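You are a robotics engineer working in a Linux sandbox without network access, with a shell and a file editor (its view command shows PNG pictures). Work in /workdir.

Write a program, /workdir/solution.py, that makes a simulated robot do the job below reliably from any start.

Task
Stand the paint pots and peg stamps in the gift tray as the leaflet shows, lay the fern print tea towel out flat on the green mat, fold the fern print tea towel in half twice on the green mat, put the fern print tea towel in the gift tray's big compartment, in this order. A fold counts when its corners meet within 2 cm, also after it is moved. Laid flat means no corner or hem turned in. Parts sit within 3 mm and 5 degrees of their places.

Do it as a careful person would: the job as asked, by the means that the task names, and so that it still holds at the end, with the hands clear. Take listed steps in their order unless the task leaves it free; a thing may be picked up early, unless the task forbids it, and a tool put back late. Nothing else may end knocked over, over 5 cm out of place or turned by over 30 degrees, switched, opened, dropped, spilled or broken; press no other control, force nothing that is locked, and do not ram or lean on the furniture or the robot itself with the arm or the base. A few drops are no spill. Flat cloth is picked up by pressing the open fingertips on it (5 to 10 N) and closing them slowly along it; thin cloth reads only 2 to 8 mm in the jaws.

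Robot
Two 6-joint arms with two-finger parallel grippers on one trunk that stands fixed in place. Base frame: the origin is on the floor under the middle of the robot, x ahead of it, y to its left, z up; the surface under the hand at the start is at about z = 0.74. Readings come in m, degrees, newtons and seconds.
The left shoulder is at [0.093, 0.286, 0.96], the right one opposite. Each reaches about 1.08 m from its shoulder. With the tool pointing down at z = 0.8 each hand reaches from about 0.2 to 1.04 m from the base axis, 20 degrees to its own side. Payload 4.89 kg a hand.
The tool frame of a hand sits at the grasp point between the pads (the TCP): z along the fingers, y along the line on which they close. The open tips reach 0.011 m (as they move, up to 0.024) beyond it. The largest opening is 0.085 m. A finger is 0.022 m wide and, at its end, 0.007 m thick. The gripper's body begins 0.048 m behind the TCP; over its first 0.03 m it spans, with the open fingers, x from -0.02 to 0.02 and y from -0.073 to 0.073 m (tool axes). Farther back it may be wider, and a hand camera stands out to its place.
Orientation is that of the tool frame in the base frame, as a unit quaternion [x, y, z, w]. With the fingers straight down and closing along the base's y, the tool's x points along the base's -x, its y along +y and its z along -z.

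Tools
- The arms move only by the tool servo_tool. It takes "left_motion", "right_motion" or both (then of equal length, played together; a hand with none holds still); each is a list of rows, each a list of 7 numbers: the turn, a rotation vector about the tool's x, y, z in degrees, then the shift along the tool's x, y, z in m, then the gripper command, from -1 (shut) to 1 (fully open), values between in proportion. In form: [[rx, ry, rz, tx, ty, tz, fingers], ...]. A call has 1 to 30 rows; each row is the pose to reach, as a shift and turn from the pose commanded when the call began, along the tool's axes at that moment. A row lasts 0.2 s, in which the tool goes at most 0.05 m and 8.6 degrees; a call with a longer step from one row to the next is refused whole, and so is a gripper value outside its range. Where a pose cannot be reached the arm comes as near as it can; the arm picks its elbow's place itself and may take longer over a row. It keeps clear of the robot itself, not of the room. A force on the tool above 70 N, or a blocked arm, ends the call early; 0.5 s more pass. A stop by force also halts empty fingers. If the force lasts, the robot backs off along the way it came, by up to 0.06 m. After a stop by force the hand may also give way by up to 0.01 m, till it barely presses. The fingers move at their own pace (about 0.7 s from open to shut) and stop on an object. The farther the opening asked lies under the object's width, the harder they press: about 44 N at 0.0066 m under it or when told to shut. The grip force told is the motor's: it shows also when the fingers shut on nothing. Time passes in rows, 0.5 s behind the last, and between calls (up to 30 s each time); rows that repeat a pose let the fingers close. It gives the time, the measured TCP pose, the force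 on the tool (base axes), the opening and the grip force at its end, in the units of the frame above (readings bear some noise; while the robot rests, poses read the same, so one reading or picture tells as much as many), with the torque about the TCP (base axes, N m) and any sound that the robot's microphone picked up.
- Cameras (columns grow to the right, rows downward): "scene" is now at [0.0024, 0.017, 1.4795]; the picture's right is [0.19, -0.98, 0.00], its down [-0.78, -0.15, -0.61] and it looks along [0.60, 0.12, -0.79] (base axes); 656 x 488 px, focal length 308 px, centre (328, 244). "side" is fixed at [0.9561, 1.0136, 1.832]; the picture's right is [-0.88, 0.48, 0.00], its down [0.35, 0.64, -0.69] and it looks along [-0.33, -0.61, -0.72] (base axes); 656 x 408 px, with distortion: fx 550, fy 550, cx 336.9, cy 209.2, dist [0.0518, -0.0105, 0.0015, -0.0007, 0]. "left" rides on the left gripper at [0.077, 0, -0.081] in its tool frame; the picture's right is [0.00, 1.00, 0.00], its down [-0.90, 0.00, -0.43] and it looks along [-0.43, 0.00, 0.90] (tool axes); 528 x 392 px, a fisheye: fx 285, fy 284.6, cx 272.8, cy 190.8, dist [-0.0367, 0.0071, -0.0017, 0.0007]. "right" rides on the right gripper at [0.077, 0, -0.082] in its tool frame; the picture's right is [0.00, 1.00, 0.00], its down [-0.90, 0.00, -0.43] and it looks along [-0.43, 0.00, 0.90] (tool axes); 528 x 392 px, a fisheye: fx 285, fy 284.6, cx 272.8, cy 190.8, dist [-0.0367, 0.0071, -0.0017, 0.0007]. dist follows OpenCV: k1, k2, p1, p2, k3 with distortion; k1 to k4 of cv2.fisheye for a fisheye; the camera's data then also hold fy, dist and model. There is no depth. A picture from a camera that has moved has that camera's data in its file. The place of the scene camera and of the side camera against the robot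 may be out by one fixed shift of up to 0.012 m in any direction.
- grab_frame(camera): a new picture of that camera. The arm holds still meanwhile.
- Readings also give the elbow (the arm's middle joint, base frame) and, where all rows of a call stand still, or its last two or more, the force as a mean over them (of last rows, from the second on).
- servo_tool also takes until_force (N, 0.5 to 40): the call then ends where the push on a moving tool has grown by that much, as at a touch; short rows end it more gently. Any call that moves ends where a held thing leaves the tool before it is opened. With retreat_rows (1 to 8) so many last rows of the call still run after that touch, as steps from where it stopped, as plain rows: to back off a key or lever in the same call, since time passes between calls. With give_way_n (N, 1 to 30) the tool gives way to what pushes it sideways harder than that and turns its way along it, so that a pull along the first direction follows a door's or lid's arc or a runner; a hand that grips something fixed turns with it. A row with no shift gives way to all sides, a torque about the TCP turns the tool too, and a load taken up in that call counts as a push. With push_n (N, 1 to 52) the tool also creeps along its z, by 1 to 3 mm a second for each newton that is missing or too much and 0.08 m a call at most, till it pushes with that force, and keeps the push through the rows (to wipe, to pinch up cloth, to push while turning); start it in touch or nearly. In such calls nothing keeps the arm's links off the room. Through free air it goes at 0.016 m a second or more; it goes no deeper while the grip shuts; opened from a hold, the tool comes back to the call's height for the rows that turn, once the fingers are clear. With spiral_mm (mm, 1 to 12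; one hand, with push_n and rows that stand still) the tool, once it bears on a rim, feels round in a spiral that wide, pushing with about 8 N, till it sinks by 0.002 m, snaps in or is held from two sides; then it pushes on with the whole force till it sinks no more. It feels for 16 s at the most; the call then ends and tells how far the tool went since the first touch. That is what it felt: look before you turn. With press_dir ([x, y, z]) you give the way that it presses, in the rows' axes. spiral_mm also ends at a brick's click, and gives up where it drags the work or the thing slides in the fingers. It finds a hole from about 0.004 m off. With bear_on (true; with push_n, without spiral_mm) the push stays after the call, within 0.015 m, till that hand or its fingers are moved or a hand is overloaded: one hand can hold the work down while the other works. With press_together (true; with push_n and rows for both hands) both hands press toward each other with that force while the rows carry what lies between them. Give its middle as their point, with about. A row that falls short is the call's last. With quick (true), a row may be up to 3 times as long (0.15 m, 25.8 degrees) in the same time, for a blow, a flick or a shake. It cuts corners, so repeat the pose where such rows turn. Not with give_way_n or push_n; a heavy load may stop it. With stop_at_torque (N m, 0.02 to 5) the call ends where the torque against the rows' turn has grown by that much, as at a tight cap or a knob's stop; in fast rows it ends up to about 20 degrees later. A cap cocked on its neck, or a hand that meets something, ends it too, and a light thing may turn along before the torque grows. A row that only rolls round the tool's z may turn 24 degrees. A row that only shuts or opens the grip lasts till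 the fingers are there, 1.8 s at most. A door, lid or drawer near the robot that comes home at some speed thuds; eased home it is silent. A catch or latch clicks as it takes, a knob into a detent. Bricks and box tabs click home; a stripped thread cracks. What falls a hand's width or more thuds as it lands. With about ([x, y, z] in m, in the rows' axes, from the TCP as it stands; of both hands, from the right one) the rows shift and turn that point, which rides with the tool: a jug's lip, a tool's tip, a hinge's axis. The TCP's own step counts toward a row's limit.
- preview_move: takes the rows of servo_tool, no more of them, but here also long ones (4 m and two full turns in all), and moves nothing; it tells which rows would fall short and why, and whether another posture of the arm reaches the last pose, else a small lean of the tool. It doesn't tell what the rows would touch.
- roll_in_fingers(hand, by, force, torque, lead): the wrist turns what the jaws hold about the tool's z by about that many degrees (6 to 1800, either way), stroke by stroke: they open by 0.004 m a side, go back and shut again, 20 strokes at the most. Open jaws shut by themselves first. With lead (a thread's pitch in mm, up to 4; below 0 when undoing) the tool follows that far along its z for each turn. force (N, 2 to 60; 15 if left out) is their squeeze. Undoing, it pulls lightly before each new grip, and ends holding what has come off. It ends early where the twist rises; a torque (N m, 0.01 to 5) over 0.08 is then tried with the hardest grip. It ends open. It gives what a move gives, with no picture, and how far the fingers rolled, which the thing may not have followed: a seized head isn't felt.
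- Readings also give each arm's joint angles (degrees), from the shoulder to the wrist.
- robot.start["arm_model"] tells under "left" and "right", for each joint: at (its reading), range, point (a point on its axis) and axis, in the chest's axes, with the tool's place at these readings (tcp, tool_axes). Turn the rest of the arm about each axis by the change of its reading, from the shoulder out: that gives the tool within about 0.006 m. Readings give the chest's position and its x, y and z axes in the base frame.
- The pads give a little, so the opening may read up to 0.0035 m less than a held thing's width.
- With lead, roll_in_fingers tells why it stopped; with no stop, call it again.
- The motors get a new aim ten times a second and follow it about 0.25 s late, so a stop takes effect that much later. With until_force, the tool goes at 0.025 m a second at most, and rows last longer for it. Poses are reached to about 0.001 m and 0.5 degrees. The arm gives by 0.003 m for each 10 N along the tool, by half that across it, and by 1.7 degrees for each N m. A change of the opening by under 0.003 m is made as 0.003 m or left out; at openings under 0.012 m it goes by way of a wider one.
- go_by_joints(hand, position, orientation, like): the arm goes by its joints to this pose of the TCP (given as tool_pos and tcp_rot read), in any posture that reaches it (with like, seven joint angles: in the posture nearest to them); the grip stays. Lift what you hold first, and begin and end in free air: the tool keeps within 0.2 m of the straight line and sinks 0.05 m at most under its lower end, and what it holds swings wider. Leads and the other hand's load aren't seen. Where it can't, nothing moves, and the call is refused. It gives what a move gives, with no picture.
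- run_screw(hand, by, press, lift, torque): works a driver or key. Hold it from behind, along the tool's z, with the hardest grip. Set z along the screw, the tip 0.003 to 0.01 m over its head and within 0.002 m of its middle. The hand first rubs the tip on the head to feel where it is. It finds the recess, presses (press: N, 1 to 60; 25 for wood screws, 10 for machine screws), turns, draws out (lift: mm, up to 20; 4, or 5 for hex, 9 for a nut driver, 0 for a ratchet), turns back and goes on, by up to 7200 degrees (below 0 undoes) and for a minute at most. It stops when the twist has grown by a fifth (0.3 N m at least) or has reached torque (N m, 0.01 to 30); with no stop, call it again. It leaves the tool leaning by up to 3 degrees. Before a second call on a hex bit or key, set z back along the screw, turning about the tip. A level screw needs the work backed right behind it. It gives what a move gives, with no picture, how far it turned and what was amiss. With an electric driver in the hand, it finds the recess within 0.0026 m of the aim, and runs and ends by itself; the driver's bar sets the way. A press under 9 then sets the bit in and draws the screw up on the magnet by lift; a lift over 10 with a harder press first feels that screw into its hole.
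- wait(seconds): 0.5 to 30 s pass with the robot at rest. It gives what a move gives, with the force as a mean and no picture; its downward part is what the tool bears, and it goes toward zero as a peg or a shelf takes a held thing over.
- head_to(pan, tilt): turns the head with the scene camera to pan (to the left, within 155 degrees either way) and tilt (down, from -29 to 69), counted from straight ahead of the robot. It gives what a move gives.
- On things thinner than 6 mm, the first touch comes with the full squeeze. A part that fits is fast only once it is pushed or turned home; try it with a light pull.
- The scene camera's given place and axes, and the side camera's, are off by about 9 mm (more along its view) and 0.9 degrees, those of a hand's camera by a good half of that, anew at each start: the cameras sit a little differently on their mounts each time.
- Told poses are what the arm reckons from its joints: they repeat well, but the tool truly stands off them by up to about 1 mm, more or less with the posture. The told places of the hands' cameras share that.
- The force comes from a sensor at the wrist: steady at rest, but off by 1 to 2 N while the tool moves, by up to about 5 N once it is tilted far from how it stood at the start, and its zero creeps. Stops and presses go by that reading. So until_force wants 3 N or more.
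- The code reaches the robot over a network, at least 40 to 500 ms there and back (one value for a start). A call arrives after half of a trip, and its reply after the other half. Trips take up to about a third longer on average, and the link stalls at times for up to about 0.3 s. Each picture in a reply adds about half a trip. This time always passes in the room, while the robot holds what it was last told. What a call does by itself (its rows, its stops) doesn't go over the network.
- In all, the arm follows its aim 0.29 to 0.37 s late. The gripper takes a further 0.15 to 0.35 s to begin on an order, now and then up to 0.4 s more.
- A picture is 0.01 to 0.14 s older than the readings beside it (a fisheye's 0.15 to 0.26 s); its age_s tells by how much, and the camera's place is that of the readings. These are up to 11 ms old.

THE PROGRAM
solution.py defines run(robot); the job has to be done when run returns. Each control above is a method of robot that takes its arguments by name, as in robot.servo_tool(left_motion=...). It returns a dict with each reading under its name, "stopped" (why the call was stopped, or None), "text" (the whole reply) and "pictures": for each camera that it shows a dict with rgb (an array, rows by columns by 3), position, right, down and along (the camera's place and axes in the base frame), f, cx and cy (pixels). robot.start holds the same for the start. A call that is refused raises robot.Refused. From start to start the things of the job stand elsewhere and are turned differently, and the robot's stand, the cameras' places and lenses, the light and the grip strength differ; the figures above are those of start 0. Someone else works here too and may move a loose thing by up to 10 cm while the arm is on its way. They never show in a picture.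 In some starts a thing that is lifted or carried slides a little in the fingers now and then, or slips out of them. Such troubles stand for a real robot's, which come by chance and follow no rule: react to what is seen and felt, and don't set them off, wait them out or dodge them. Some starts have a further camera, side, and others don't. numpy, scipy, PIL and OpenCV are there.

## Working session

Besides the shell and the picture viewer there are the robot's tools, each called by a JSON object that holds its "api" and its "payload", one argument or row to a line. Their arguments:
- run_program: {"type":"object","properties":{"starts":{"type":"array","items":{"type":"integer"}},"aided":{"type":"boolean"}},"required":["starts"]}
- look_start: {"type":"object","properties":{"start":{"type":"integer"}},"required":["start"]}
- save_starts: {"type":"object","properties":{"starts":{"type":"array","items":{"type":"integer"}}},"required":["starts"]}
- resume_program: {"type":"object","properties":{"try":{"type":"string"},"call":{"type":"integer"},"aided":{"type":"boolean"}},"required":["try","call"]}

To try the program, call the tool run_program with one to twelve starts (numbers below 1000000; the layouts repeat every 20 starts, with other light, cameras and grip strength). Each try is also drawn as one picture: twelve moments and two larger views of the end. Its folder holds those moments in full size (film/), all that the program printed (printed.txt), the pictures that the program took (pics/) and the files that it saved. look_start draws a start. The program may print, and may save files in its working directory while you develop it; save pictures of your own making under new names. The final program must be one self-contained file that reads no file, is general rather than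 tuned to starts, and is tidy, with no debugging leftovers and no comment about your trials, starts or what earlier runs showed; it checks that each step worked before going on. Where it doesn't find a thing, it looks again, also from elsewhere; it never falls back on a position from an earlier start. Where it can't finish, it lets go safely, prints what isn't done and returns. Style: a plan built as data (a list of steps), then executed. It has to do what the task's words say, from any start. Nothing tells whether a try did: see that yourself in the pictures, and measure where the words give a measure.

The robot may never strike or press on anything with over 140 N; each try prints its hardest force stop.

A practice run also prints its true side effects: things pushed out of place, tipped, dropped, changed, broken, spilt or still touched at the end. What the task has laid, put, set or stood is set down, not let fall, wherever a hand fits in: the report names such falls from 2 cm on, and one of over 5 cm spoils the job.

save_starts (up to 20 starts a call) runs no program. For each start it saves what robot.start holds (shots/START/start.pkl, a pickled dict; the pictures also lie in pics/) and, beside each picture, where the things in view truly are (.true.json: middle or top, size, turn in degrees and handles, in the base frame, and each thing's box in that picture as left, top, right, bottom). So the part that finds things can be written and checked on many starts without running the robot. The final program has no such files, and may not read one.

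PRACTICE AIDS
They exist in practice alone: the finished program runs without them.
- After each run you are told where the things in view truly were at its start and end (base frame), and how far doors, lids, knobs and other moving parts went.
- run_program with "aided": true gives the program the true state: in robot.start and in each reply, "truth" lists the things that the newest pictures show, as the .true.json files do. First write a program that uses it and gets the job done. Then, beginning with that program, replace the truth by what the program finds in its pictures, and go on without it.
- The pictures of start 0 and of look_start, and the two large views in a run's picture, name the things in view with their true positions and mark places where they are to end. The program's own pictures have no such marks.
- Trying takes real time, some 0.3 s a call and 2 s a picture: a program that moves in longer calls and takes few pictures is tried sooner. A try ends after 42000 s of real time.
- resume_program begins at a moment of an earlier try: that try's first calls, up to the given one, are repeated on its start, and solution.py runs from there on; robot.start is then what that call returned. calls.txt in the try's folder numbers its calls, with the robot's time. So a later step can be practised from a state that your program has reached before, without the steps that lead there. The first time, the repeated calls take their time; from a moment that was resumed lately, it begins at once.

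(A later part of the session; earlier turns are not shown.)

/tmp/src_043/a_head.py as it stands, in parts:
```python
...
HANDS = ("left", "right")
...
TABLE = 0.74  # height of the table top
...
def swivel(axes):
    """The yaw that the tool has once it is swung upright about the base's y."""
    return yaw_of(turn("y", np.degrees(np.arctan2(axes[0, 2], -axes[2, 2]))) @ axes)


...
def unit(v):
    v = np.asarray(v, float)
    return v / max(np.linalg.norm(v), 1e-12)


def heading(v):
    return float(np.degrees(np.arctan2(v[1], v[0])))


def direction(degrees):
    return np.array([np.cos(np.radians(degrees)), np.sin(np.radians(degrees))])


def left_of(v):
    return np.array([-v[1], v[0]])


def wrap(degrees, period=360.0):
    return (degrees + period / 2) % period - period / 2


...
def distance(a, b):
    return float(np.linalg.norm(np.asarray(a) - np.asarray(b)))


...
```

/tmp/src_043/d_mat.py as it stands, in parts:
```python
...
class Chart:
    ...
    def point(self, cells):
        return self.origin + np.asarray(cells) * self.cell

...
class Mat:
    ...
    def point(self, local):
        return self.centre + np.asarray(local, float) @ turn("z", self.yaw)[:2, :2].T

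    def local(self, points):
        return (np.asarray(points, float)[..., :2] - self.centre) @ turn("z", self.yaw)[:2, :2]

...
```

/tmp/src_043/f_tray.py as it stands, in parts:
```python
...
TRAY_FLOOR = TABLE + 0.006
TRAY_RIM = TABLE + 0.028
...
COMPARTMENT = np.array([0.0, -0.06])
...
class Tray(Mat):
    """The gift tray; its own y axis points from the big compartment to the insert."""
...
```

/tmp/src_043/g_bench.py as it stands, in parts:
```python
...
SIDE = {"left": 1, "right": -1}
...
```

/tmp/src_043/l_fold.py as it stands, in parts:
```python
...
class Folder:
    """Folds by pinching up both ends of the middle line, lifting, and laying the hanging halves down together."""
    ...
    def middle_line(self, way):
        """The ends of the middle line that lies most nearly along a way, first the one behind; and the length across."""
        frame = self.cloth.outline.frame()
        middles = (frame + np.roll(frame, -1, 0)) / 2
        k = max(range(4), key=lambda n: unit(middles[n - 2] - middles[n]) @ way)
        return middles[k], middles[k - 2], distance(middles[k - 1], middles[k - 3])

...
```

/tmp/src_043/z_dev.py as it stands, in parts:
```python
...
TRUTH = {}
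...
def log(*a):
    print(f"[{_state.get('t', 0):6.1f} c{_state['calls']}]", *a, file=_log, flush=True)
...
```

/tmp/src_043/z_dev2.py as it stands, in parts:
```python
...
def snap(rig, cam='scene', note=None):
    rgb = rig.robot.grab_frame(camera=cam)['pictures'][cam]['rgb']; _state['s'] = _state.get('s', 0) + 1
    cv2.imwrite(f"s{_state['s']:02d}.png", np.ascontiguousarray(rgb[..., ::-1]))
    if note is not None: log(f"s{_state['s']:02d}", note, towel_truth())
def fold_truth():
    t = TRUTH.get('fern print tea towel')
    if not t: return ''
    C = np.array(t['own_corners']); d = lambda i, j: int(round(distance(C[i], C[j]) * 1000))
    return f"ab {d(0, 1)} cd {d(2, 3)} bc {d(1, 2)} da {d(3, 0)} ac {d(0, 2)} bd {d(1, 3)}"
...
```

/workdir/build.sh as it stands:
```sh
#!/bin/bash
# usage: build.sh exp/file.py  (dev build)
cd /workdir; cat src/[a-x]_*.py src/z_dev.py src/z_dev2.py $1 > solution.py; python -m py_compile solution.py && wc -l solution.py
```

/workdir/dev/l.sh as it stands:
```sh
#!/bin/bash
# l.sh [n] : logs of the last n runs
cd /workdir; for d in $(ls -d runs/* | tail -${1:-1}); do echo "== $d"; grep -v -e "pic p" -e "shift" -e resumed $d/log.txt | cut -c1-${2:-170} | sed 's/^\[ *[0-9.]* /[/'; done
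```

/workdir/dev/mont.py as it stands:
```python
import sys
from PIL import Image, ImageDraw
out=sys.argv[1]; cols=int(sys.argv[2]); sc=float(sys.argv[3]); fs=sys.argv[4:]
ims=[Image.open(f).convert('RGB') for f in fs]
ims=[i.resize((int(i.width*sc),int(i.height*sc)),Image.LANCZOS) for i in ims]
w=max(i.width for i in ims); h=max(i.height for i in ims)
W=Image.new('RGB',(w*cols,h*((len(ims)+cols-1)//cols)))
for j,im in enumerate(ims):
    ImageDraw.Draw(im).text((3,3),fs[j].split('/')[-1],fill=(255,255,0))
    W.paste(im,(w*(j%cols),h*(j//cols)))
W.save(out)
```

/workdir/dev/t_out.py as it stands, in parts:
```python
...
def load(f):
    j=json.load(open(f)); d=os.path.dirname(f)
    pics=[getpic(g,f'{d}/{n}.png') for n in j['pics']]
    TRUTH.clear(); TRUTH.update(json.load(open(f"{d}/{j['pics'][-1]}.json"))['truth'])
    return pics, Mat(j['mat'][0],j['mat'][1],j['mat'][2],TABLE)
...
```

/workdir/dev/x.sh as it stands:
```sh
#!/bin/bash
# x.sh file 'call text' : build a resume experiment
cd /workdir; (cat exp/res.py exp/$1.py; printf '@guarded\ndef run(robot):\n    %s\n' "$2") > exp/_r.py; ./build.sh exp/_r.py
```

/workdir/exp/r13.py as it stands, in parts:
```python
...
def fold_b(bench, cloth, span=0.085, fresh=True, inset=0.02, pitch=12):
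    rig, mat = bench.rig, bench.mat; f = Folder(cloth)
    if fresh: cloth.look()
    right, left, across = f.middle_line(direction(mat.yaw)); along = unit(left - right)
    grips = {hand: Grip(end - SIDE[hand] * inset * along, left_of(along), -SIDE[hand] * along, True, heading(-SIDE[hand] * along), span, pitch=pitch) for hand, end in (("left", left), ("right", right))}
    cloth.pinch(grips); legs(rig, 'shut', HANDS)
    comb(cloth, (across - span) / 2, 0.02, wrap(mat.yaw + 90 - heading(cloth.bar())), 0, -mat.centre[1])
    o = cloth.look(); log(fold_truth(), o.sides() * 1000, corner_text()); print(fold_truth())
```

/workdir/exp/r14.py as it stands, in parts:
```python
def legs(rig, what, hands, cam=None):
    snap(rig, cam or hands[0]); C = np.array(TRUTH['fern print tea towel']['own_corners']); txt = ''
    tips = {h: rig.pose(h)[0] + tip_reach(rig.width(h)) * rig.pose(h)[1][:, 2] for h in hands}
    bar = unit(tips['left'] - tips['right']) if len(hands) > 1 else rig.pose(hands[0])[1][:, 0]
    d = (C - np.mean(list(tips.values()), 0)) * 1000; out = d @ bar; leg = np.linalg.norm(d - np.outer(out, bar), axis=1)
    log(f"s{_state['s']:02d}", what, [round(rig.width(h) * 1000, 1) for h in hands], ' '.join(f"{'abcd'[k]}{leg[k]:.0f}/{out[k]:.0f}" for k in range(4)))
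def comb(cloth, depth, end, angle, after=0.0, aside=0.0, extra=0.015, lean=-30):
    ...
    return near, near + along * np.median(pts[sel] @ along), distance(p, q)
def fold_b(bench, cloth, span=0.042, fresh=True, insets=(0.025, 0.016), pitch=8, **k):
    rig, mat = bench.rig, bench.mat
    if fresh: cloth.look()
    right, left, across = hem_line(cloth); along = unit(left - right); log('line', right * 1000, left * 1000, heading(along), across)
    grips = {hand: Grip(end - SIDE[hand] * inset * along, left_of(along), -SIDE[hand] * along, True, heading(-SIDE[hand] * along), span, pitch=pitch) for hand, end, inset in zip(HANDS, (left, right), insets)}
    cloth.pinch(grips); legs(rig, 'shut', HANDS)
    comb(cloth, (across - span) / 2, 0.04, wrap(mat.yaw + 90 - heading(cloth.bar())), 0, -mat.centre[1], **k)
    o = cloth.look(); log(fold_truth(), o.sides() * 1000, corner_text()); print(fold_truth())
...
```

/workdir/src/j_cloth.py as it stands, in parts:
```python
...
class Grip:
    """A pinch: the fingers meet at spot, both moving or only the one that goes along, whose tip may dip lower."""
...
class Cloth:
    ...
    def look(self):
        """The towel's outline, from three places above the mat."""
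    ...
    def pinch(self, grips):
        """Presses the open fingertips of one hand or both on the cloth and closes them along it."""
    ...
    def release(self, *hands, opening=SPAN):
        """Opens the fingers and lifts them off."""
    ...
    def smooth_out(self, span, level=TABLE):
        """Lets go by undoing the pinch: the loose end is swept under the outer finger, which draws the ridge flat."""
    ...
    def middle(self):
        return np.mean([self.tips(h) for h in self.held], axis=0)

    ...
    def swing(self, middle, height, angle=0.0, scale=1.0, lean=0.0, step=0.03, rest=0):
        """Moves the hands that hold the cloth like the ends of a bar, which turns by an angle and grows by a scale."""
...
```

View /workdir/dev/m.png

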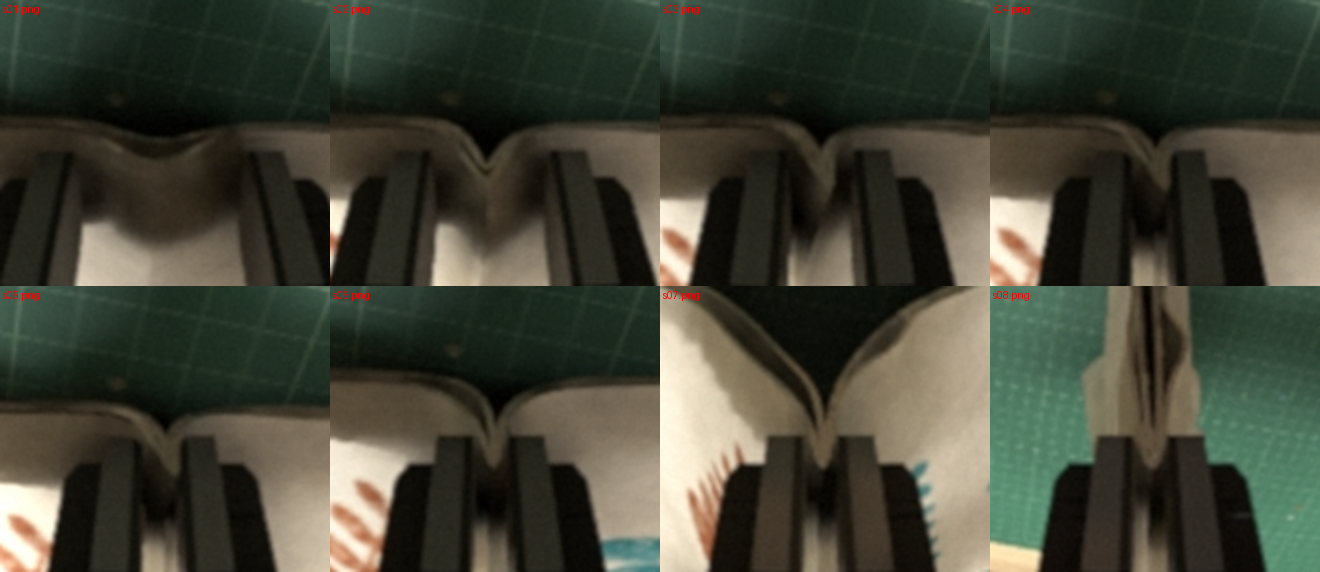

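```bash
cd /workdir; python - <<'EOF'
import re
s=open('exp/r14.py').read()
s=s.replace("def fold_b(bench, cloth, span=0.085, fresh=True, inset=0.02, pitch=12, **k):","def fold_b(bench, cloth, span=0.042, fresh=True, insets=(0.025, 0.016), pitch=8, **k):")
s=s.replace('''heading(-SIDE[hand] * along), span, pitch=pitch) for hand, end in (("left", left), ("right", right))}
    cloth.pinch(grips); legs(rig, 'shut', HANDS)
    comb(cloth, (across - span) / 2, 0.02,''','''heading(-SIDE[hand] * along), span, pitch=pitch) for hand, end, inset in zip(HANDS, (left, right), insets)}
    cloth.pinch(grips); legs(rig, 'shut', HANDS)
    comb(cloth, (across - span) / 2, 0.04,''')
open('exp/r14.py','w').write(s)
EOF
dev/x.sh r14 'name, bench, rig, cloth = resumed(robot); fold_b(bench, cloth, extra=0.0)'
```

```text
2044 solution.py
```

{"api": "resume_program", "payload": {
  "try": "045_start0",
  "call": 174,
  "aided": true
}}

```text
start 0: the program ran to its end; ended at 417 s after 38 calls; force stops 0; side effects: none; picture: runs/049_start0/film.png
truly, at the start (base frame, m): gift tray middle [0.612, 0.49, 0.754], turned -98.0 degrees; teal fabric paint pot middle [0.612, -0.24, 0.771], turned -87.0 degrees; yellow fabric paint pot middle [0.47, -0.307, 0.771], turned 51.0 degrees; pink fabric paint pot middle [0.711, -0.329, 0.771], turned -5.0 degrees; blue fabric paint pot middle [0.679, -0.273, 0.771], turned -115.0 degrees; green peg stamp middle [0.555, -0.323, 0.771], turned 93.0 degrees; red peg stamp middle [0.611, -0.309, 0.771], turned 152.0 degrees; black peg stamp middle [0.55, -0.244, 0.771], turned 173.0 degrees; fern print tea towel middle [0.574, -0.001, 0.761], its own corners [[0.685, 0.059, 0.75], [0.612, -0.033, 0.741], [0.479,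 -0.048, 0.741], [0.48, 0.116, 0.744]], 24% lying open; green mat top [0.575, 0.07, 0.74], turned -90.0 degrees; gift tray's big compartment top [0.552, 0.498, 0.745], turned -98.0 degrees; small parts board middle [0.584, -0.282, 0.744], turned -87.0 degrees; gift set leaflet middle [0.902, 0.068, 0.873], turned -89.0 degrees
truly, at the end (base frame, m): gift tray middle [0.612, 0.49, 0.754], turned -98.0 degrees; teal fabric paint pot middle [0.612, -0.24, 0.771], turned -87.0 degrees; yellow fabric paint pot middle [0.47, -0.307, 0.771], turned 51.0 degrees; pink fabric paint pot middle [0.711, -0.329, 0.771], turned -5.0 degrees; blue fabric paint pot middle [0.679, -0.273, 0.771], turned -115.0 degrees; green peg stamp middle [0.555, -0.323, 0.771], turned 93.0 degrees; red peg stamp middle [0.611, -0.309, 0.771], turned 152.0 degrees; black peg stamp middle [0.55, -0.244, 0.771], turned 173.0 degrees; fern print tea towel middle [0.518, 0.003, 0.743], its own corners [[0.422, -0.07, 0.741], [0.412, -0.062, 0.744], [0.411, -0.061, 0.742], [0.413, -0.063, 0.741]], 26% lying open; green mat top [0.575, 0.07, 0.74], turned -90.0 degrees; gift tray's big compartment top [0.552, 0.498, 0.745], turned -98.0 degrees; small parts board middle [0.584, -0.282, 0.744], turned -87.0 degrees; gift set leaflet middle [0.902, 0.068, 0.873], turned -89.0 degrees
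ab 13 cd 3 bc 2 da 11 ac 14 bd 3
t 416.5 real 401
```

```bash
cd /workdir; dev/l.sh; R=$(ls -d runs/* | tail -1); python dev/mont.py dev/m.png 3 0.9 $R/o02.png $R/p007_left.png $R/s05.png
```

```text
== runs/049_start0
[c6] o01 area 0.51 [0.4, 0.6, 0.7, 0.8] [154. 439.] T [[483, -166, 743], [391, 258, 741], [395, 263, 741], [484, -165, 741]] open 0.51 top 0.748 sides [434, 6, 437
[c6] line [431.6  46. ] [576.6  77.9] 12.379978961279113 0.4375098014444013
[c15] pinch left [551.5  72. ] yaw -168 tilt 8 w 0.004 took 22 d [-114, 198, 18]
[c15] pinch right [448.1  50. ] yaw 12 tilt 8 w 0.0044 took 22 b [8, 200, 3]
[c16] s01 shut [4.0, 4.4] a201/-61 b199/-64 c203/-59 d200/-59
[c18] stretch 0.104 -> 0.104 of 0.104 [0.004, 0.0044] ['b [-108, -196, 40]', 'b [10, 196, 23]']
[c19] s03 taut [4.0, 4.4] a200/-62 b198/-60 c202/-56 d199/-61
[c21] s04 hung [4.0, 4.4] a201/-65 b200/-63 c207/-56 d205/-60
[c25] s05 beyond [4.0, 4.4] a200/-64 b200/-64 c208/-58 d205/-63
[c28] s06 tail [4.0, 4.4] a194/-69 b204/-61 c205/-61 d203/-62
[c38] o02 area 0.26 [0.7, 1.1, 1.4, 1.9] [154. 223.] T [[422, -70, 741], [412, -62, 744], [411, -61, 742], [413, -63, 741]] open 0.26 top 0.755 sides [13, 2, 3, 11
[c38] ab 13 cd 3 bc 2 da 11 ac 14 bd 3 [151.2 153.3 218.3 221.6] a(422,-70,1) b(412,-62,4) c(411,-61,2) d(413,-63,1)
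```

View /workdir/dev/m.png

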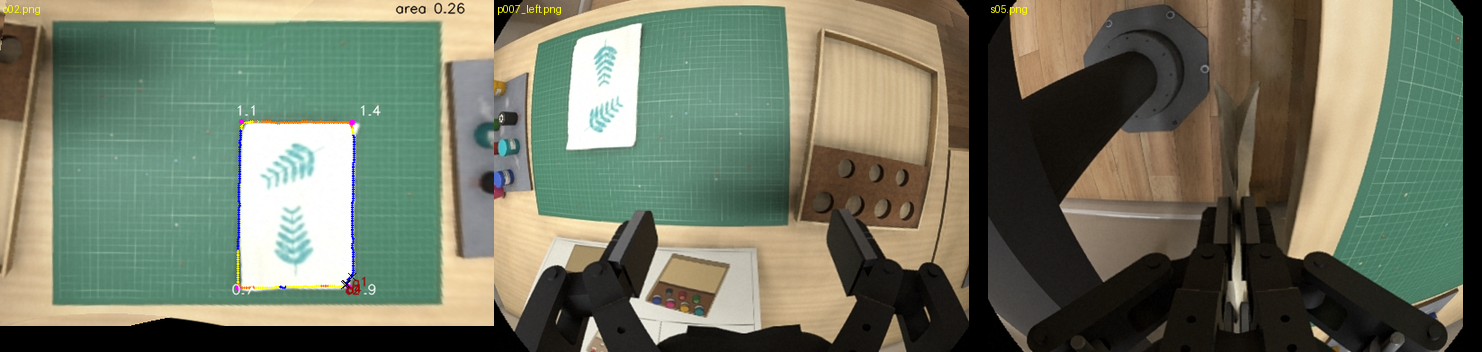

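```bash
cd /workdir; cat src/b_camera.py src/f_tray.py
```

```text
# ---------------------------------------------------------------- pictures

class Picture:
    """A picture with its camera model; mount corrects the told place (shift, turn; camera axes)."""

    def __init__(self, data, mount=None, balance=None):
        self.rgb = np.ascontiguousarray(data["rgb"][..., :3], np.uint8)
        self.told = np.array(data["position"], float), np.array([data["right"], data["down"], data["along"]], float).T
        self.focal = np.array([data["f"], data.get("fy", data["f"])], float)
        self.centre = np.array([data["cx"], data["cy"]], float)
        self.fisheye = np.array(data["dist"], float) if data.get("model") == "fisheye" else None
        self.clear = np.ones(self.rgb.shape[:2], bool)
        self.balance = np.ones(3) if balance is None else balance
        self.remount(np.zeros(6) if mount is None else mount)

    def hide_gripper(self, tcp, axes, width):
        """Marks the pixels that the camera's own gripper covers."""
        gap, tip = width / 2, tip_reach(width)
        blocks = [[(0.02, y, z) for y in (-0.014, 0.014) for z in (-0.048, -0.075)]]
        for side in (-1, 1):
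            pad = [(x, side * y, z) for x in (-0.012, 0.012) for y, z in
                   ((gap - 0.001, tip + 0.001), (gap + 0.009, tip + 0.001), (gap - 0.001, tip - 0.04), (gap + 0.017, tip - 0.04))]
            link = [(x, side * y, z) for x in (-0.018, 0.018) for y, z in
                    ((gap + 0.002, tip - 0.04), (gap + 0.028, tip - 0.04), (0.008, -0.075), (0.07, -0.075))]
            blocks += [pad, link]
        hidden = np.zeros(self.clear.shape, np.uint8)
        for block in blocks:
            cv2.fillConvexPoly(hidden, cv2.convexHull(self.project(tcp + np.array(block) @ axes.T).astype(np.int32)), 1)
        rows, columns = np.indices(hidden.shape)
        self.clear = (cv2.dilate(hidden, np.ones((5, 5))) == 0) & (np.hypot(columns - self.centre[0], rows - self.centre[1]) < 295)

    def remount(self, mount):
        place, axes = self.told
        self.place = place + axes @ mount[:3]
        self.axes = axes @ Rotation.from_rotvec(mount[3:]).as_matrix()

    def bend(self, angle):
        k, square = self.fisheye, angle * angle
        return 1 + square * (k[0] + square * (k[1] + square * (k[2] + square * k[3])))

    def project(self, points):
        local = (np.asarray(points, float) - self.place) @ self.axes
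        if self.fisheye is None:
            scale = 1 / np.maximum(local[..., 2], 1e-6)
        else:
            radius = np.maximum(np.hypot(local[..., 0], local[..., 1]), 1e-9)
            angle = np.minimum(np.arctan2(radius, local[..., 2]), 1.5)
            scale = angle * self.bend(angle) / radius
        return local[..., :2] * scale[..., None] * self.focal + self.centre

    def rays(self, pixels):
        flat = (np.asarray(pixels, float) - self.centre) / self.focal
        depth = np.ones(flat.shape[:-1])
        if self.fisheye is not None:
            angle = radius = np.maximum(np.linalg.norm(flat, axis=-1), 1e-9)
            for _ in range(6):
                angle = radius / self.bend(angle)
            flat, depth = flat * (np.sin(angle) / radius)[..., None], np.cos(angle)
        return np.concatenate([flat, depth[..., None]], -1) @ self.axes.T

    def on_plane(self, pixels, z):
        """Where the pixels' rays meet the level plane at height z."""
        rays = self.rays(pixels)
        return self.place[:2] + rays[..., :2] * ((z - self.place[2]) / np.minimum(rays[..., 2], -1e-3))[..., None]

    def sample(self, image, pixels):
        pixels = np.asarray(pixels, np.float32)
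        grid = pixels.reshape(-1, pixels.shape[-2], 2)
        values = cv2.remap(image, grid[..., 0], grid[..., 1], cv2.INTER_LINEAR, borderValue=0)
        return values.reshape(pixels.shape[:-1] + image.shape[2:])


# ---------------------------------------------------------------- finding the tray

INSERT_TOP = TABLE + 0.02
TRAY_FLOOR = TABLE + 0.006
TRAY_RIM = TABLE + 0.028
TRAY_HALF = np.array([0.13, 0.16])
COMPARTMENT = np.array([0.0, -0.06])
PLAY = 0.001  # by how much a hole's radius exceeds its part's

# the leaflet's plan: each part's hole in the tray's axes, seen from above with the insert at the top
HOLES = {
    "teal pot": (-0.09, 0.124), "yellow pot": (-0.03, 0.124), "pink pot": (0.03, 0.124), "blue pot": (0.09, 0.124),
    "green stamp": (-0.06, 0.064), "red stamp": (0.0, 0.064), "black stamp": (0.06, 0.064)}


class Tray(Mat):
    """The gift tray; its own y axis points from the big compartment to the insert."""

    def __init__(self, centre, yaw):
        super().__init__(centre, yaw, TRAY_HALF, TRAY_RIM)

    def hole(self, name):
        return self.point(HOLES[name])


def sight_tray(pictures, around):
    """The tray, roughly, from the pattern of its brown insert, or None."""
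    chart = Chart(around, 0.42, 0.004)
    brown, seen = 0.0, 0.0
    for picture in pictures:
        red, green, blue = np.moveaxis(chart.view(picture, smooth(picture), INSERT_TOP), -1, 0)
        clear = chart.view(picture, picture.clear.astype(np.float32), INSERT_TOP)
        brown = brown + clear * np.clip((red / (green + 1) - 1.18) / 0.14, 0, 1) * (blue < green) * (red < 1.8 * green)
        seen = seen + clear
    brown = np.where(seen > 0.5, brown / np.maximum(seen, 0.5), 0.3).astype(np.float32)
    patch = Chart([0, 0], 0.17, chart.cell)
    best, found = 0.45, None
    for yaw in range(0, 360, 4):
        local = Tray([0, 0], yaw).local(patch.points)
        inside = (np.abs(local) < [0.125, 0.06]).all(-1)
        solid = inside.copy()
        for name, hole in HOLES.items():
            solid &= np.linalg.norm(local + [0, 0.095] - hole, axis=-1) > PARTS[name][0][0]
        plain = (np.abs(local - [0, -0.02]) < [0.133, 0.088]).all(-1) & ~solid
        pattern = (solid / solid.sum() - 0.5 * (plain & inside) / (plain & inside).sum()
                   - 0.5 * (plain & ~inside) / (plain & ~inside).sum())
        _, score, _, corner = cv2.minMaxLoc(cv2.matchTemplate(brown, pattern.astype(np.float32), cv2.TM_CCORR))
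        if score > best:
            best, found = score, Tray(chart.point(corner) + 0.17 - Tray([0, 0], yaw).point([0, 0.095]), yaw)
    return found


def fit_tray(tray, picture, empty):
    """The tray fitted to the rims of the empty holes, and for each one in view the share of its rim that fits."""
    image = np.ascontiguousarray(smooth(picture, 0.6)[..., 1])
    spokes = np.array([direction(a) for a in range(0, 360, 6)])
    clear = picture.clear.astype(np.float32)
    empty = [n for n in empty if picture.sample(clear, picture.project(at(tray.hole(n) + 0.015 * spokes, INSERT_TOP))).mean() > 0.8]
    shares = {}
    for reach in (7, 4, 2, 2):
        rows, gaps, names = [], [], []
        for name in empty:
            centre, radius = tray.hole(name), PARTS[name][0][0] + PLAY
            rim = at(centre + radius * spokes, INSERT_TOP)
            beyond = np.linalg.norm(picture.on_plane(picture.project(rim), TRAY_FLOOR) - centre, axis=1) - radius
            floor = at(centre + (radius - 0.0003) * spokes, TRAY_FLOOR + 0.0005)
            for points, keep, sign in ((rim, beyond < -0.001, -1), (floor, beyond > 0.001, -1), (rim, beyond > 0.003, 1)):
                keep = keep & (picture.sample(clear, picture.project(points)) > 0.99)
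                if keep.any() and (sign < 0 or reach < 4):
                    pixels, _, rise = find_edges(picture, sign * image, points[keep], at(spokes[keep], 0.0), reach)
                    offset = picture.on_plane(pixels, points[0, 2]) - points[keep, :2]
                    good = rise > 4 + 0.06 * picture.sample(image, pixels)
                    gaps.append((offset * spokes[keep]).sum(1)[good] * 1000)
                    rows.append(np.c_[spokes[keep], spokes[keep] @ left_of(centre - tray.centre), np.full(keep.sum(), sign * 0.001)][good] * 1000)
                    names += [name if sign < 0 else ""] * good.sum()
        if len(names) < 20:
            return tray, {}
        rows, gaps = np.concatenate(rows), np.concatenate(gaps)
        weights = np.ones(len(gaps))
        for _ in range(10):
            change = np.linalg.solve(rows.T * weights @ rows + np.diag([1e3, 1e3, 2e3, 10]), rows.T * weights @ gaps)
            weights = 1 / (1 + ((gaps - rows @ change) / (0.12 * reach)) ** 2)
        tray = Tray(tray.centre + change[:2], tray.yaw + np.degrees(change[2]))
        fits = np.abs(gaps - rows @ change) < 0.6
        shares = {name: float((fits & (np.array(names) == name)).sum() / len(spokes)) for name in empty}
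    return tray, shares
```

```bash
cd /workdir; cat src/h_pack.py; cat exp/parts1.py exp/t5.py
```

```text
# ---------------------------------------------------------------- standing the parts in the tray

BITE = 0.02  # how far the fingertips reach down a standing part
LEANS = (-50.0, 40.0)  # the tool's pitch before and after it turns a part over by a right angle
SKIM = 0.012  # how far a carried part clears what is under it
SWEEP = (("right", (0.02, -0.4), (0.04, -0.27)), ("right", (0.04, -0.1), (0.02, 0.04)),
         ("left", (0.04, 0.12), (0.02, 0.26)), ("left", (0.04, 0.4), (0.02, 0.54)),
         ("right", (-0.1, -0.5), (0.1, -0.52)), ("right", (-0.1, -0.2), (0.12, -0.18)))


def cheapest_path(chart, cost, start, goal):
    """The cheapest way over a chart, as a smooth line of closely spaced points."""
    cells = np.arange(cost.size).reshape(cost.shape)
    pairs = [(cells[:, :-1], cells[:, 1:], 1.0), (cells[:-1], cells[1:], 1.0),
             (cells[:-1, :-1], cells[1:, 1:], 1.414), (cells[:-1, 1:], cells[1:, :-1], 1.414)]
    first, second = (np.concatenate([pair[k].ravel() for pair in pairs]) for k in (0, 1))
    lengths = np.concatenate([np.full(pair[0].size, pair[2]) for pair in pairs])
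    graph = coo_matrix((lengths * (cost.flat[first] + cost.flat[second]), (first, second)), (cost.size,) * 2)
    following = csgraph.dijkstra(graph, False, chart.lookup(cells, goal), return_predecessors=True)[1]
    path = [chart.lookup(cells, start)]
    while following[path[-1]] >= 0:
        path.append(following[path[-1]])
    points = np.r_[[start] * 6, chart.points.reshape(-1, 2)[path[1:-1]], [goal] * 6]
    return ndimage.gaussian_filter1d(points, 1.3, axis=0, mode="nearest")


class Packer:
    """Gets the parts upright, hands them from the right hand to the left by way of the mat, and seats them."""

    def __init__(self, bench):
        self.bench, self.rig = bench, bench.rig
        self.chart = self.covered = self.relay = None

    def levels(self, spot):
        """The (height, depth in a hole) that a part may rest at, at a spot; none off the table."""
        mat, tray = self.bench.mat, self.bench.tray
        ahead, aside = mat.local(spot)
        if not -0.23 < ahead < 0.26 or abs(aside) > 0.7:
            return []
        if (np.abs(tray.local(spot)) < tray.half).all():
            on_insert = tray.local(spot)[1] > 0.03
            return [(INSERT_TOP, 0.0), (TRAY_FLOOR, INSERT_TOP - TRAY_FLOOR)] if on_insert else [(TRAY_FLOOR, 0.0)]
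        return [(TABLE, 0.0)] + [(TABLE + BOARD, 0.0)] * int(aside < 0.01 - mat.half[1])

    def notice(self, pictures):
        """Notes the loose parts that the pictures show, and gives their names."""
        bench, seen = self.bench, []
        for name in PARTS:
            if name not in bench.packed:
                taken = [bench.loose[n].centre[:2] for n in seen] + [bench.tray.hole(n) for n in bench.packed]
                part = sight_part(name, pictures, lambda spot: self.levels(spot) * all(distance(spot, t) > 0.024 for t in taken),
                                  bench.loose.get(name))
                if part is not None:
                    bench.loose[name] = part
                    seen.append(name)
        return seen

    def search(self, name):
        """Looks the table over, beginning where the part was last known."""
        bench = self.bench
        last = bench.loose.pop(name, None)
        sweep = list(SWEEP)
        if last is not None:
            sweep.sort(key=lambda view: distance(bench.mat.point(np.mean(view[1:], axis=0)), last.centre[:2]))
        for hand, *spots in sweep:
            if name in self.notice([bench.look(hand, bench.mat.point(spot)) for spot in spots]):
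                return
        raise Trouble(f"the {name} isn't to be seen")

    def find_tray(self):
        bench, pictures = self.bench, []
        for spot in ((0.0, 0.42), (0.06, 0.52), (-0.08, 0.36)):
            pictures.append(bench.look("left", bench.mat.point(spot), 0.34))
            bench.tray = sight_tray(pictures, bench.mat.point([0, 0.4]))
            if bench.tray is not None:
                return
        raise Trouble("the tray isn't to be seen")

    def obstacles(self, but):
        """(middle, radius) of the other parts."""
        bench = self.bench
        circles = [(p.centre[:2], p.radius + 0.009 * p.lying) for n, p in bench.loose.items() if n != but]
        return circles + [(bench.tray.hole(n), PARTS[n][0][0]) for n in bench.packed if n != but]

    def finger_room(self, name, spot, yaw):
        """The least gap between the other parts and the fingers, opened round this part."""
        inner = PARTS[name][0][0] + 0.009
        gaps = [0.012]
        for middle, radius in self.obstacles(name):
            along, across = np.abs((middle - spot) @ turn("z", yaw)[:2, :2])
            gaps.append(np.hypot(max(along - 0.011, 0), max(across - inner - 0.013, inner - across, 0)) - radius)
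        return min(gaps)

    def best_yaw(self, hand, name, spots, yaws):
        """The yaw with most room for fingers and arm at all the spots, or None where the hand can't get there."""
        def merit(yaw):
            room = min(self.rig.room(hand, at(s, z), tool(yaw)) for s in spots for z in (TABLE + 0.03, CRUISE))
            return min(self.finger_room(name, s, yaw) for s in spots) - 2e-5 * abs(yaw) - (room < 4)

        yaw = max(yaws, key=merit)
        return yaw if merit(yaw) > -0.5 else None

    def grasp_yaw(self, hand, part):
        if part.lying:
            yaws = [y for y in (wrap(heading(part.axis)), wrap(heading(-part.axis))) if abs(y) < 120]
        else:
            yaws = range(-90, 91, 10)
        return self.best_yaw(hand, part.name, [part.centre[:2]], yaws)

    def hover(self, hand, name):
        """Brings the hand over the part and measures it from there; None if it isn't as it was."""
        bench, rig = self.bench, self.rig
        for _ in range(4):
            known = bench.loose[name]
            yaw = self.grasp_yaw(hand, known)
            if yaw is None:
                return None
            bench.travel(hand, at(known.centre, known.centre[2] + known.rise + 0.055), tool(yaw), 2 * known.radius + 0.018)
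            picture = rig.picture(hand)
            if name not in self.notice([picture]):
                self.search(name)
                return None
            part = bench.loose[name]
            if part.lying != known.lying:
                return None
            turned = abs(wrap(heading(part.axis) - yaw, 180)) if part.lying else 0
            if distance(part.centre, known.centre) < 0.014 and turned < 15 and (
                    self.finger_room(name, part.centre[:2], yaw) > 0.002 or self.grasp_yaw(hand, part) == yaw):
                return top_end(part, picture), yaw
        return None

    def take(self, hand, part, place, axes):
        """Comes in along the fingers, grips the part and checks that it is held."""
        rig = self.rig
        back = np.clip((rig.aim[hand][0][2] - place[2]) / -axes[2, 2], 0.04, 0.08)
        if rig.go(hand, (place - back * axes[:, 2], axes), (place,), step=0.02, rest=1):
            raise Trouble(f"the way to the {part.name} is blocked")
        rig.grip(hand, 2 * part.radius - 0.006)
        if abs(rig.width(hand) - 2 * part.radius + 0.001) > 0.0035:
            raise Trouble(f"the fingers missed the {part.name}")

    def heights(self, name):
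        """Per cell of the chart, how high a carried part has to be to clear what is there."""
        bench, points = self.bench, self.chart.points
        heights = np.where(bench.mat.local(points)[..., 1] < 0.04 - bench.mat.half[1], BOARD, 0.0)
        heights[(np.abs(bench.tray.local(points)) < bench.tray.half + 0.04).all(-1)] = TRAY_RIM - TABLE
        for middle, radius in self.obstacles(name):
            heights[np.linalg.norm(points - middle, axis=-1) < radius + 0.036] = BOARD + POT[1]
        heights[ndimage.distance_transform_edt(~self.covered) * self.chart.cell < 0.03] = 0.075
        return heights

    def carry(self, hand, part, goal, axes, foot):
        """Carries the part low round what is in the way; foot is the TCP's height with the part on the table."""
        rig, (start, start_axes) = self.rig, self.rig.aim[hand]
        heights = self.heights(part.name)
        brink = np.maximum(np.abs(self.bench.mat.local(self.chart.points)[..., 0]) - 0.13, 0)
        path = cheapest_path(self.chart, 1 + 100 * heights + 1500 * brink ** 2, start[:2], goal)
        levels = ndimage.maximum_filter1d(self.chart.lookup(heights, path), 5)
        steps = np.r_[0, np.cumsum(np.linalg.norm(np.diff(path, axis=0), axis=1))]
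        levels = (levels - 1.2 * np.abs(steps[:, None] - steps)).max(1) + foot + SKIM
        picks = np.searchsorted(steps, np.linspace(0, steps[-1], 2 + int(steps[-1] / 0.025))[1:-1]).tolist() + [-1]
        poses = [(at(path[k], levels[k]), between(start_axes, axes, (n + 1) / len(picks))) for n, k in enumerate(picks)]
        self.bench.make_way(hand, goal)
        self.still_held(hand, part, rig.go(hand, (at(start, max(levels[0], start[2] + SKIM)),), *poses, rest=1))

    def still_held(self, hand, part, stopped):
        """Checks the hold after a move, and notes where to look for the part."""
        self.bench.loose[part.name] = Part(part.name, at(self.rig.pose(hand)[0], TABLE + part.height / 2))
        if stopped or self.rig.width(hand) < 2 * part.radius - 0.003:
            raise Trouble(f"the {part.name} didn't get there")

    def lower(self, hand, z, force=4.0):
        """Lowers the hand gently till what it holds touches, at most to z; tells whether it touched."""
        return bool(self.rig.go(hand, (at(self.rig.aim[hand][0], z),), step=0.0025, until_force=force))

    def release(self, hand, part):
        rig = self.rig
        rig.grip(hand, 2 * part.radius + 0.016)
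        place, axes = rig.aim[hand]
        rig.go(hand, (place - 0.05 * axes[:, 2],), step=0.025)

    def survey(self, name):
        """Maps what the towel covers, and keeps a bare spot on the mat where the hands pass parts on."""
        bench = self.bench
        chart = self.chart = Chart(bench.mat.centre, np.array([0.25, 0.75]), 0.008)
        local = bench.mat.local(chart.points)
        on_mat = (np.abs(local) < bench.mat.half - 0.01).all(-1)
        picture = bench.look("left", bench.mat.point([0.05, 0.04]), 0.34)
        seen = chart.view(picture, picture.clear.astype(np.float32), TABLE) > 0.99
        covered = on_mat & seen & ~is_mat(chart.view(picture, smooth(picture, 1.5), TABLE))
        self.covered = closed(largest(opened(covered, 1)), 3)
        room = ndimage.distance_transform_edt(~self.covered & (seen | ~on_mat)) * chart.cell
        for middle, radius in self.obstacles(name):
            room = np.minimum(room, np.linalg.norm(chart.points - middle, axis=-1) - radius)
        if self.relay is not None and chart.lookup(room, self.relay) > 0.07:
            return
        merit = np.minimum(room, 0.11) - 0.15 * np.linalg.norm(local - [-0.08, 0.12], axis=-1)
        merit[(np.abs(local) > bench.mat.half - [0.08, 0.11]).any(-1)] = -1
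        for index in np.argsort(-merit.ravel())[:1000:5]:
            self.relay = chart.points.reshape(-1, 2)[index]
            if all(self.rig.room(h, at(self.relay, CRUISE), tool()) > 12 for h in HANDS):
                return
        raise Trouble("there is no free spot on the mat")

    def righting_yaw(self):
        """The way a part has to lie at the relay spot for the left hand to turn it over."""
        def merit(yaw):
            poses = [(at(self.relay, z), tool(yaw, pitch)) for pitch in LEANS for z in (TABLE + 0.03, TABLE + 0.1)]
            return min([22] + [self.rig.room("left", place - 0.06 * axes[:, 2], axes) for place, axes in poses]) - 0.1 * yaw

        return max((0, 15, 30, 45, 60), key=merit)

    def pick_up(self, hand, part, yaw):
        """Takes a part from above; gives the TCP's height with the part's underside on the table."""
        foot = TABLE + tip_reach(2 * part.radius) + (0.0115 if part.lying else part.height - BITE)
        yaw += wrap(heading(part.axis) - yaw, 180) * part.lying
        self.take(hand, part, at(part.centre, foot + part.centre[2] - part.rise - TABLE), tool(yaw))
        return foot

    def pass_on(self, hand, part, yaw):
        """Moves a part to the relay spot; a lying one is laid ready to be turned over."""
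        foot = self.pick_up(hand, part, yaw)
        yaw = self.righting_yaw() if part.lying else yaw
        self.carry(hand, part, self.relay, tool(yaw), foot)
        self.lower(hand, foot - 0.006)
        self.release(hand, part)
        self.bench.loose[part.name] = Part(part.name, at(self.relay, TABLE + part.rise), at(direction(yaw), 0.0) if part.lying else UP)

    def turn_over(self, part):
        """Takes a part aslant and turns it by a right angle: a lying one upright, an upturned one on its side."""
        rig, yaw = self.rig, self.righting_yaw()
        yaw += wrap(heading(part.axis) - yaw, 180) * part.lying
        first, last = (tool(yaw, pitch) for pitch in LEANS[::-1 if part.axis[:2] @ direction(yaw) < -0.5 else 1])
        turning = last @ first.T
        toward_hand = -unit(at(first[:, 2], 0.0))
        offset = 0.011 * toward_hand + 0.008 * UP if part.lying else 0.008 * toward_hand + 0.011 * UP
        after = Part(part.name, at(part.centre, TABLE), turning @ part.axis)
        place = after.centre + after.rise * UP + turning @ offset
        rig.go("left", (part.centre + offset - 0.075 * first[:, 2] + 0.02 * UP, first))
        self.take("left", part, part.centre + offset, first)
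        stopped = rig.go("left", (part.centre + offset + 0.022 * UP,), (place + 0.016 * UP, last), rest=1)
        self.still_held("left", part, stopped)
        self.lower("left", place[2] - 0.006)
        self.release("left", part)
        rig.rise("left", TABLE + 0.11)
        self.bench.loose[part.name] = after.shifted([0, 0, after.rise, 0])

    def sight_hole(self, part, yaw, foot):
        """Carries the part to just beside its hole, and measures the hole from there."""
        bench, rig, name = self.bench, self.rig, part.name
        for _ in range(4):
            self.carry("left", part, bench.tray.hole(name) + 0.038 * direction(yaw), tool(yaw), foot)
            tray, shares = fit_tray(bench.tray, rig.picture("left"), [n for n in HOLES if n not in bench.packed])
            if shares.get(name, 0) > 0.35 and np.median(list(shares.values())) > 0.2:
                moved, bench.tray = distance(tray.hole(name), bench.tray.hole(name)), tray
                if moved < 0.008:
                    return tray.hole(name)
            else:
                self.still_held("left", part, bench.travel("left", at(bench.tray.centre + [0.08, 0], TABLE + 0.24), tool()))
                bench.tray = sight_tray([rig.picture("left")], bench.tray.centre) or bench.tray
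        raise Trouble(f"the {name}'s hole isn't to be seen")

    def insert(self, part, yaw):
        """Takes a standing part with the left hand and seats it in its hole; tells whether it sits there."""
        bench, rig, name = self.bench, self.rig, part.name
        foot = self.pick_up("left", part, yaw)
        yaw = self.best_yaw("left", name, [bench.tray.hole(name)], [yaw] + list(range(-90, 91, 15))) or 0
        hole = self.sight_hole(part, yaw, foot)
        seat = foot + TRAY_FLOOR - TABLE
        stopped = rig.go("left", (at(hole, rig.aim["left"][0][2]),), (at(hole, seat + 0.026),), step=0.02, rest=1)
        self.still_held("left", part, stopped)
        self.lower("left", seat - 0.005)
        if rig.pose("left")[0][2] > seat + 0.006:
            rig.go("left", (None,), rest=2, push_n=10, spiral_mm=4)
        self.release("left", part)
        bench.loose[name] = self.seated(name)
        rig.go("left", (at(hole + 0.015 * direction(yaw), TRAY_FLOOR + part.height + 0.06),), rest=1)
        return self.is_seated(name, rig.picture("left"))

    def seated(self, name):
        return Part(name, at(self.bench.tray.hole(name), TRAY_FLOOR + PARTS[name][0][1] / 2), UP, INSERT_TOP - TRAY_FLOOR)

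    def is_seated(self, name, picture):
        part, share = fit_edges(self.seated(name), [picture])
        score, area = cover(part, picture, colour_votes(picture, name))
        return share > 0.45 and score > 0.1 * area and distance(part.centre, self.seated(name).centre) < 0.003

    def advance(self, name):
        """Does the next thing that the part needs; tells whether it is in its hole now."""
        bench = self.bench
        if name not in bench.loose:
            self.search(name)
        known = bench.loose[name]
        hand = "left" if bench.mat.local(known.centre)[1] > -0.1 and self.grasp_yaw("left", known) is not None else "right"
        sight = self.hover(hand, name)
        if sight is None:
            return False
        part, yaw = sight
        upright = part.axis[2] > 0.5
        if upright and part.sunk and distance(part.centre[:2], bench.tray.hole(name)) < 0.004:
            return True
        if hand == "left" and upright and not (np.abs(bench.tray.local(part.centre)) < bench.tray.half).all():
            return self.insert(part, yaw)
        askew = part.lying and abs(wrap(heading(part.axis) - self.righting_yaw(), 180)) > 15
        if hand == "left" and distance(part.centre[:2], self.relay) < 0.03 and not askew:
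            self.turn_over(part)
        else:
            self.pass_on(hand, part, yaw)
        return False

    def pack(self, name):
        """Stands one part in its hole."""
        bench = self.bench
        if bench.tray is None:
            self.find_tray()
        self.survey(name)
        for _ in range(20):
            try:
                if self.advance(name):
                    bench.packed.append(name)
                    del bench.loose[name]
                    return
            except Trouble as trouble:
                print(f"{trouble}; looking again")
                bench.let_go()
                self.survey(name)
                self.search(name)
        raise Trouble(f"the {name} isn't in its hole")


trace(Packer, 'search', 'hover', 'pass_on', 'turn_over', 'insert', 'sight_hole', 'is_seated', 'survey')
def run(robot):
    bench = Bench(Spy(robot)); packer = Packer(bench)
    bench.get_bearings(); log('mounts', *[show(m) for m in bench.rig.mount.values()])
    for name in HOLES:
        try: packer.pack(name)
        except Trouble as e: print('FAILED', e); bench.let_go()
    for h in HANDS: bench.park(h)
    print('packed', len(bench.packed), 't', _state['t'], 'real', round(_time.time() - _state['t0']))
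SPREAD_STEPS = 10
_flat = Spreader.is_flat
def _spy_flat(self, o):
    r = _flat(self, o)
    if o.area > 0.85 * LONG * SHORT: log('   flat?', r, o.sides() * 1000, o.gaps() * 1000)
    return r
Spreader.is_flat = _spy_flat
_take = Spreader.take
def _spy_take(self, grips, by_hem, bar):
    log('   take', list(grips), 'hem' if by_hem else ''); return _take(self, grips, by_hem, bar)
Spreader.take = _spy_take
@guarded
def run(robot):
    bench = Bench(Spy(robot)); cloth = Cloth(bench); rig = bench.rig
    bench.get_bearings(); log('mat', bench.mat.centre * 1000, bench.mat.yaw, bench.mat.half * 1000)
    robot.head_to(pan=15, tilt=42); _state['calls'] += 1
    try:
        Spreader(cloth).spread(); print('flat', _state['t'])
        f = Folder(cloth)
        for step in (f.first, f.second):
            try: step()
            except Trouble as e: print(e); cloth.put_down()
            log('FOLD', fold_truth(), cloth.outline.sides() * 1000, cloth.outline.gaps() * 1000, f.to_curl, f.to_crease); print(fold_truth())
        if bench.tray is None: Packer(bench).find_tray()
        for _ in range(2): bench.tray = fit_tray(bench.tray, bench.look('left', bench.tray.point([0, 0.09]), 0.2), list(HOLES))[0]
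        log('tray', bench.tray.centre * 1000, bench.tray.yaw)
        f.stow(); snap(rig, 'left', 'released')
        bench.look('left', bench.tray.point(COMPARTMENT)); snap(rig, 'left', 'end ' + fold_truth()); print(fold_truth())
    except Trouble as e: print(e)
```

```bash
cd /workdir; sed -n '204,213p' runs/049_start0/calls.txt | cut -c1-60; grep -n "class Mat" -A22 src/d_mat.py; python - <<'EOF'
import json,glob
for s in range(20):
    f=sorted(glob.glob(f'/workdir/shots/{s}/pics/*scene*.true.json'))[0]; t=json.load(open(f)); t=t['things'] if isinstance(t,dict) else t
    d={x['name']:x for x in t}
    if s==0: print(d["gift tray's big compartment"], d['gift tray'])
    m=d['green mat']; c=d.get("gift tray's big compartment"); 
    print(s, m.get('centre',m.get('top')), c and (c.get('centre',c.get('top')), c.get('turn', c.get('yaw'))))
EOF
```

```text
204 403.2 s servo_tool
205 406.9 s servo_tool
206 408.2 s servo_tool
207 411.7 s servo_tool
208 411.9 s grab_frame
209 414.1 s servo_tool
210 414.3 s grab_frame
211 416.5 s servo_tool
212 416.7 s grab_frame
79:class Mat:
80-    """The green mat: its middle, turn, half sizes and height."""
81-
82-    def __init__(self, centre, yaw, half, z):
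83-        self.centre, self.yaw, self.half, self.z = np.array(centre, float), float(yaw), np.array(half, float), z
84-
85-    def point(self, local):
86-        return self.centre + np.asarray(local, float) @ turn("z", self.yaw)[:2, :2].T
87-
88-    def local(self, points):
89-        return (np.asarray(points, float)[..., :2] - self.centre) @ turn("z", self.yaw)[:2, :2]
90-
91-    def border(self):
92-        """Points along the four sides, with each one's outward normal in the mat's own axes."""
93-        normals = np.repeat([[1, 0], [-1, 0], [0, 1], [0, -1]], 50, axis=0)
94-        along = np.tile(np.linspace(-0.96, 0.96, 50), 4)[:, None] * np.abs(normals[:, ::-1])
95-        return self.point((normals + along) * self.half), normals
96-
97-
98-def sight_mat(pictures):
99-    """The mat, roughly, or None."""
100-    chart = Chart([0.7, 0.0], np.array([0.5, 0.7]), 0.004)
101-    green = np.any([is_mat(chart.view(p, smooth(p), TABLE)) for p in pictures], axis=0)
{'name': "gift tray's big compartment", 'top': [0.552, 0.498, 0.745], 'size': [0.25, 0.19], 'yaw': -98.0} {'name': 'gift tray', 'centre': [0.612, 0.49, 0.754], 'size': [0.26, 0.32, 0.028], 'yaw': -98.0, 'tilt': 0, 'foot_top_z': [0.74, 0.768], 'box': [149, 171, 277, 266]}
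0 [0.575, 0.07, 0.74] ([0.552, 0.498, 0.745], -98.0)
1 [0.775, -0.08, 0.74] ([0.682, 0.346, 0.745], -82.0)
2 [0.725, 0.07, 0.74] ([0.772, 0.512, 0.745], 99.0)
3 [0.775, -0.03, 0.74] ([0.884, 0.383, 0.745], 77.0)
4 [0.575, 0.07, 0.74] ([0.529, 0.48, 0.745], -75.0)
5 [0.675, 0.07, 0.74] ([0.658, 0.52, 0.745], -102.0)
6 [0.775, 0.02, 0.74] ([0.77, 0.462, 0.745], -99.0)
7 [0.675, 0.07, 0.74] ([0.782, 0.601, 0.745], 127.0)
8 [0.775, -0.03, 0.74] ([0.901, 0.405, 0.745], 87.0)
9 [0.725, -0.03, 0.74] ([0.779, 0.497, 0.745], -167.0)
10 [0.625, 0.07, 0.74] ([0.797, 0.485, 0.745], 75.0)
11 [0.725, 0.07, 0.74] ([0.675, 0.531, 0.745], -90.0)
12 [0.675, -0.03, 0.74] ([0.661, 0.409, 0.745], -72.0)
13 [0.575, -0.03, 0.74] ([0.579, 0.451, 0.745], -178.0)
14 [0.775, 0.02, 0.74] ([0.857, 0.423, 0.745], 81.0)
15 [0.575, 0.07, 0.74] ([0.539, 0.556, 0.745], -178.0)
16 [0.675, -0.03, 0.74] ([0.783, 0.491, 0.745], 140.0)
17 [0.725, 0.07, 0.74] ([0.834, 0.531, 0.745], 101.0)
18 [0.675, -0.08, 0.74] ([0.649, 0.356, 0.745], -86.0)
19 [0.725, -0.03, 0.74] ([0.779, 0.378, 0.745], 89.0)
```

```bash
cd /workdir; python dev/mkres.py 049_start0:206 >/dev/null; cat >> exp/r14.py <<'EOF'
def true_tray(rig):
    snap(rig, 'scene'); t = TRUTH['gift tray']; return Tray(t['centre'][:2], t['yaw'])
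def in_tray(tray):
    C = np.array(TRUTH['fern print tea towel']['own_corners']); m = np.array(TRUTH['fern print tea towel']['centre'])
    return f"mid {(tray.local(m) - COMPARTMENT) * 1000} corners {np.round((tray.local(C) - COMPARTMENT) * 1000).astype(int).tolist()} z {np.round(C[:, 2] * 1000 - 745).astype(int).tolist()} top {TRUTH['fern print tea towel']['top_z']}"
def stow(bench, cloth, span=0.05, dip=0.004, out=0.004, side=0.0, undo=0.045, stop=False):
    rig, mat = bench.rig, bench.mat; tray = true_tray(rig); cloth.look(); log(fold_truth())
    hems, spine, _ = Folder(cloth).middle_line(direction(mat.yaw))
    outward, length = unit(spine - hems), distance(spine, hems); spine = spine + side * left_of(outward)
    cloth.pinch({"left": Grip(spine - (span - out) * outward, -outward, -outward, yaw=-90.0, span=span, dip=dip)}); legs(rig, 'shut', ['left'])
    depth, yaw = length - span + out, swivel(rig.aim["left"][1])
    angle = min((wrap(tray.yaw + k - heading(outward)) for k in (0, 180)), key=lambda a: abs(yaw + a))
    way = direction(heading(outward) + angle); rim = tray.point(COMPARTMENT) - 0.128 * way
    cloth.swing(cloth.middle()[:2] - 0.15 * depth * outward, 0.5 * depth, step=0.02)
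    cloth.swing(cloth.middle()[:2] - 0.4 * depth * outward, depth + 0.07, step=0.02, rest=2); legs(rig, 'hung', ['left'], 'scene')
    if stop: return
    cloth.swing(rim - 0.035 * way, depth + 0.07, angle)
    cloth.swing(rim - 0.035 * way, depth + 0.008, rest=3); legs(rig, 'outside', ['left'], 'scene')
    radius = depth - 0.025; rim_height = TRAY_RIM - TABLE
    for a in (15, 35, 55, 75):
        cloth.swing(rim + radius * np.sin(np.radians(a)) * way * (0.9 if a > 20 else 1), rim_height + radius * np.cos(np.radians(a)) * (0.9 if a > 40 else 1), step=0.015)
    legs(rig, 'low', ['left'])
    cloth.swing(tray.point(COMPARTMENT) + (depth - length / 2) * way, 0.03, step=0.012); legs(rig, 'end', ['left']); log(in_tray(tray))
    if undo: cloth.smooth_out(undo, TRAY_FLOOR + 0.005)
    else: cloth.swing(cloth.middle(), 0.014, step=0.01); cloth.release('left', opening=0.045)
    bench.look('left', tray.point(COMPARTMENT)); log(fold_truth(), in_tray(tray)); print(fold_truth())
EOF
dev/x.sh r14 'name, bench, rig, cloth = resumed(robot); stow(bench, cloth, undo=0)'
```

```text
2070 solution.py
```

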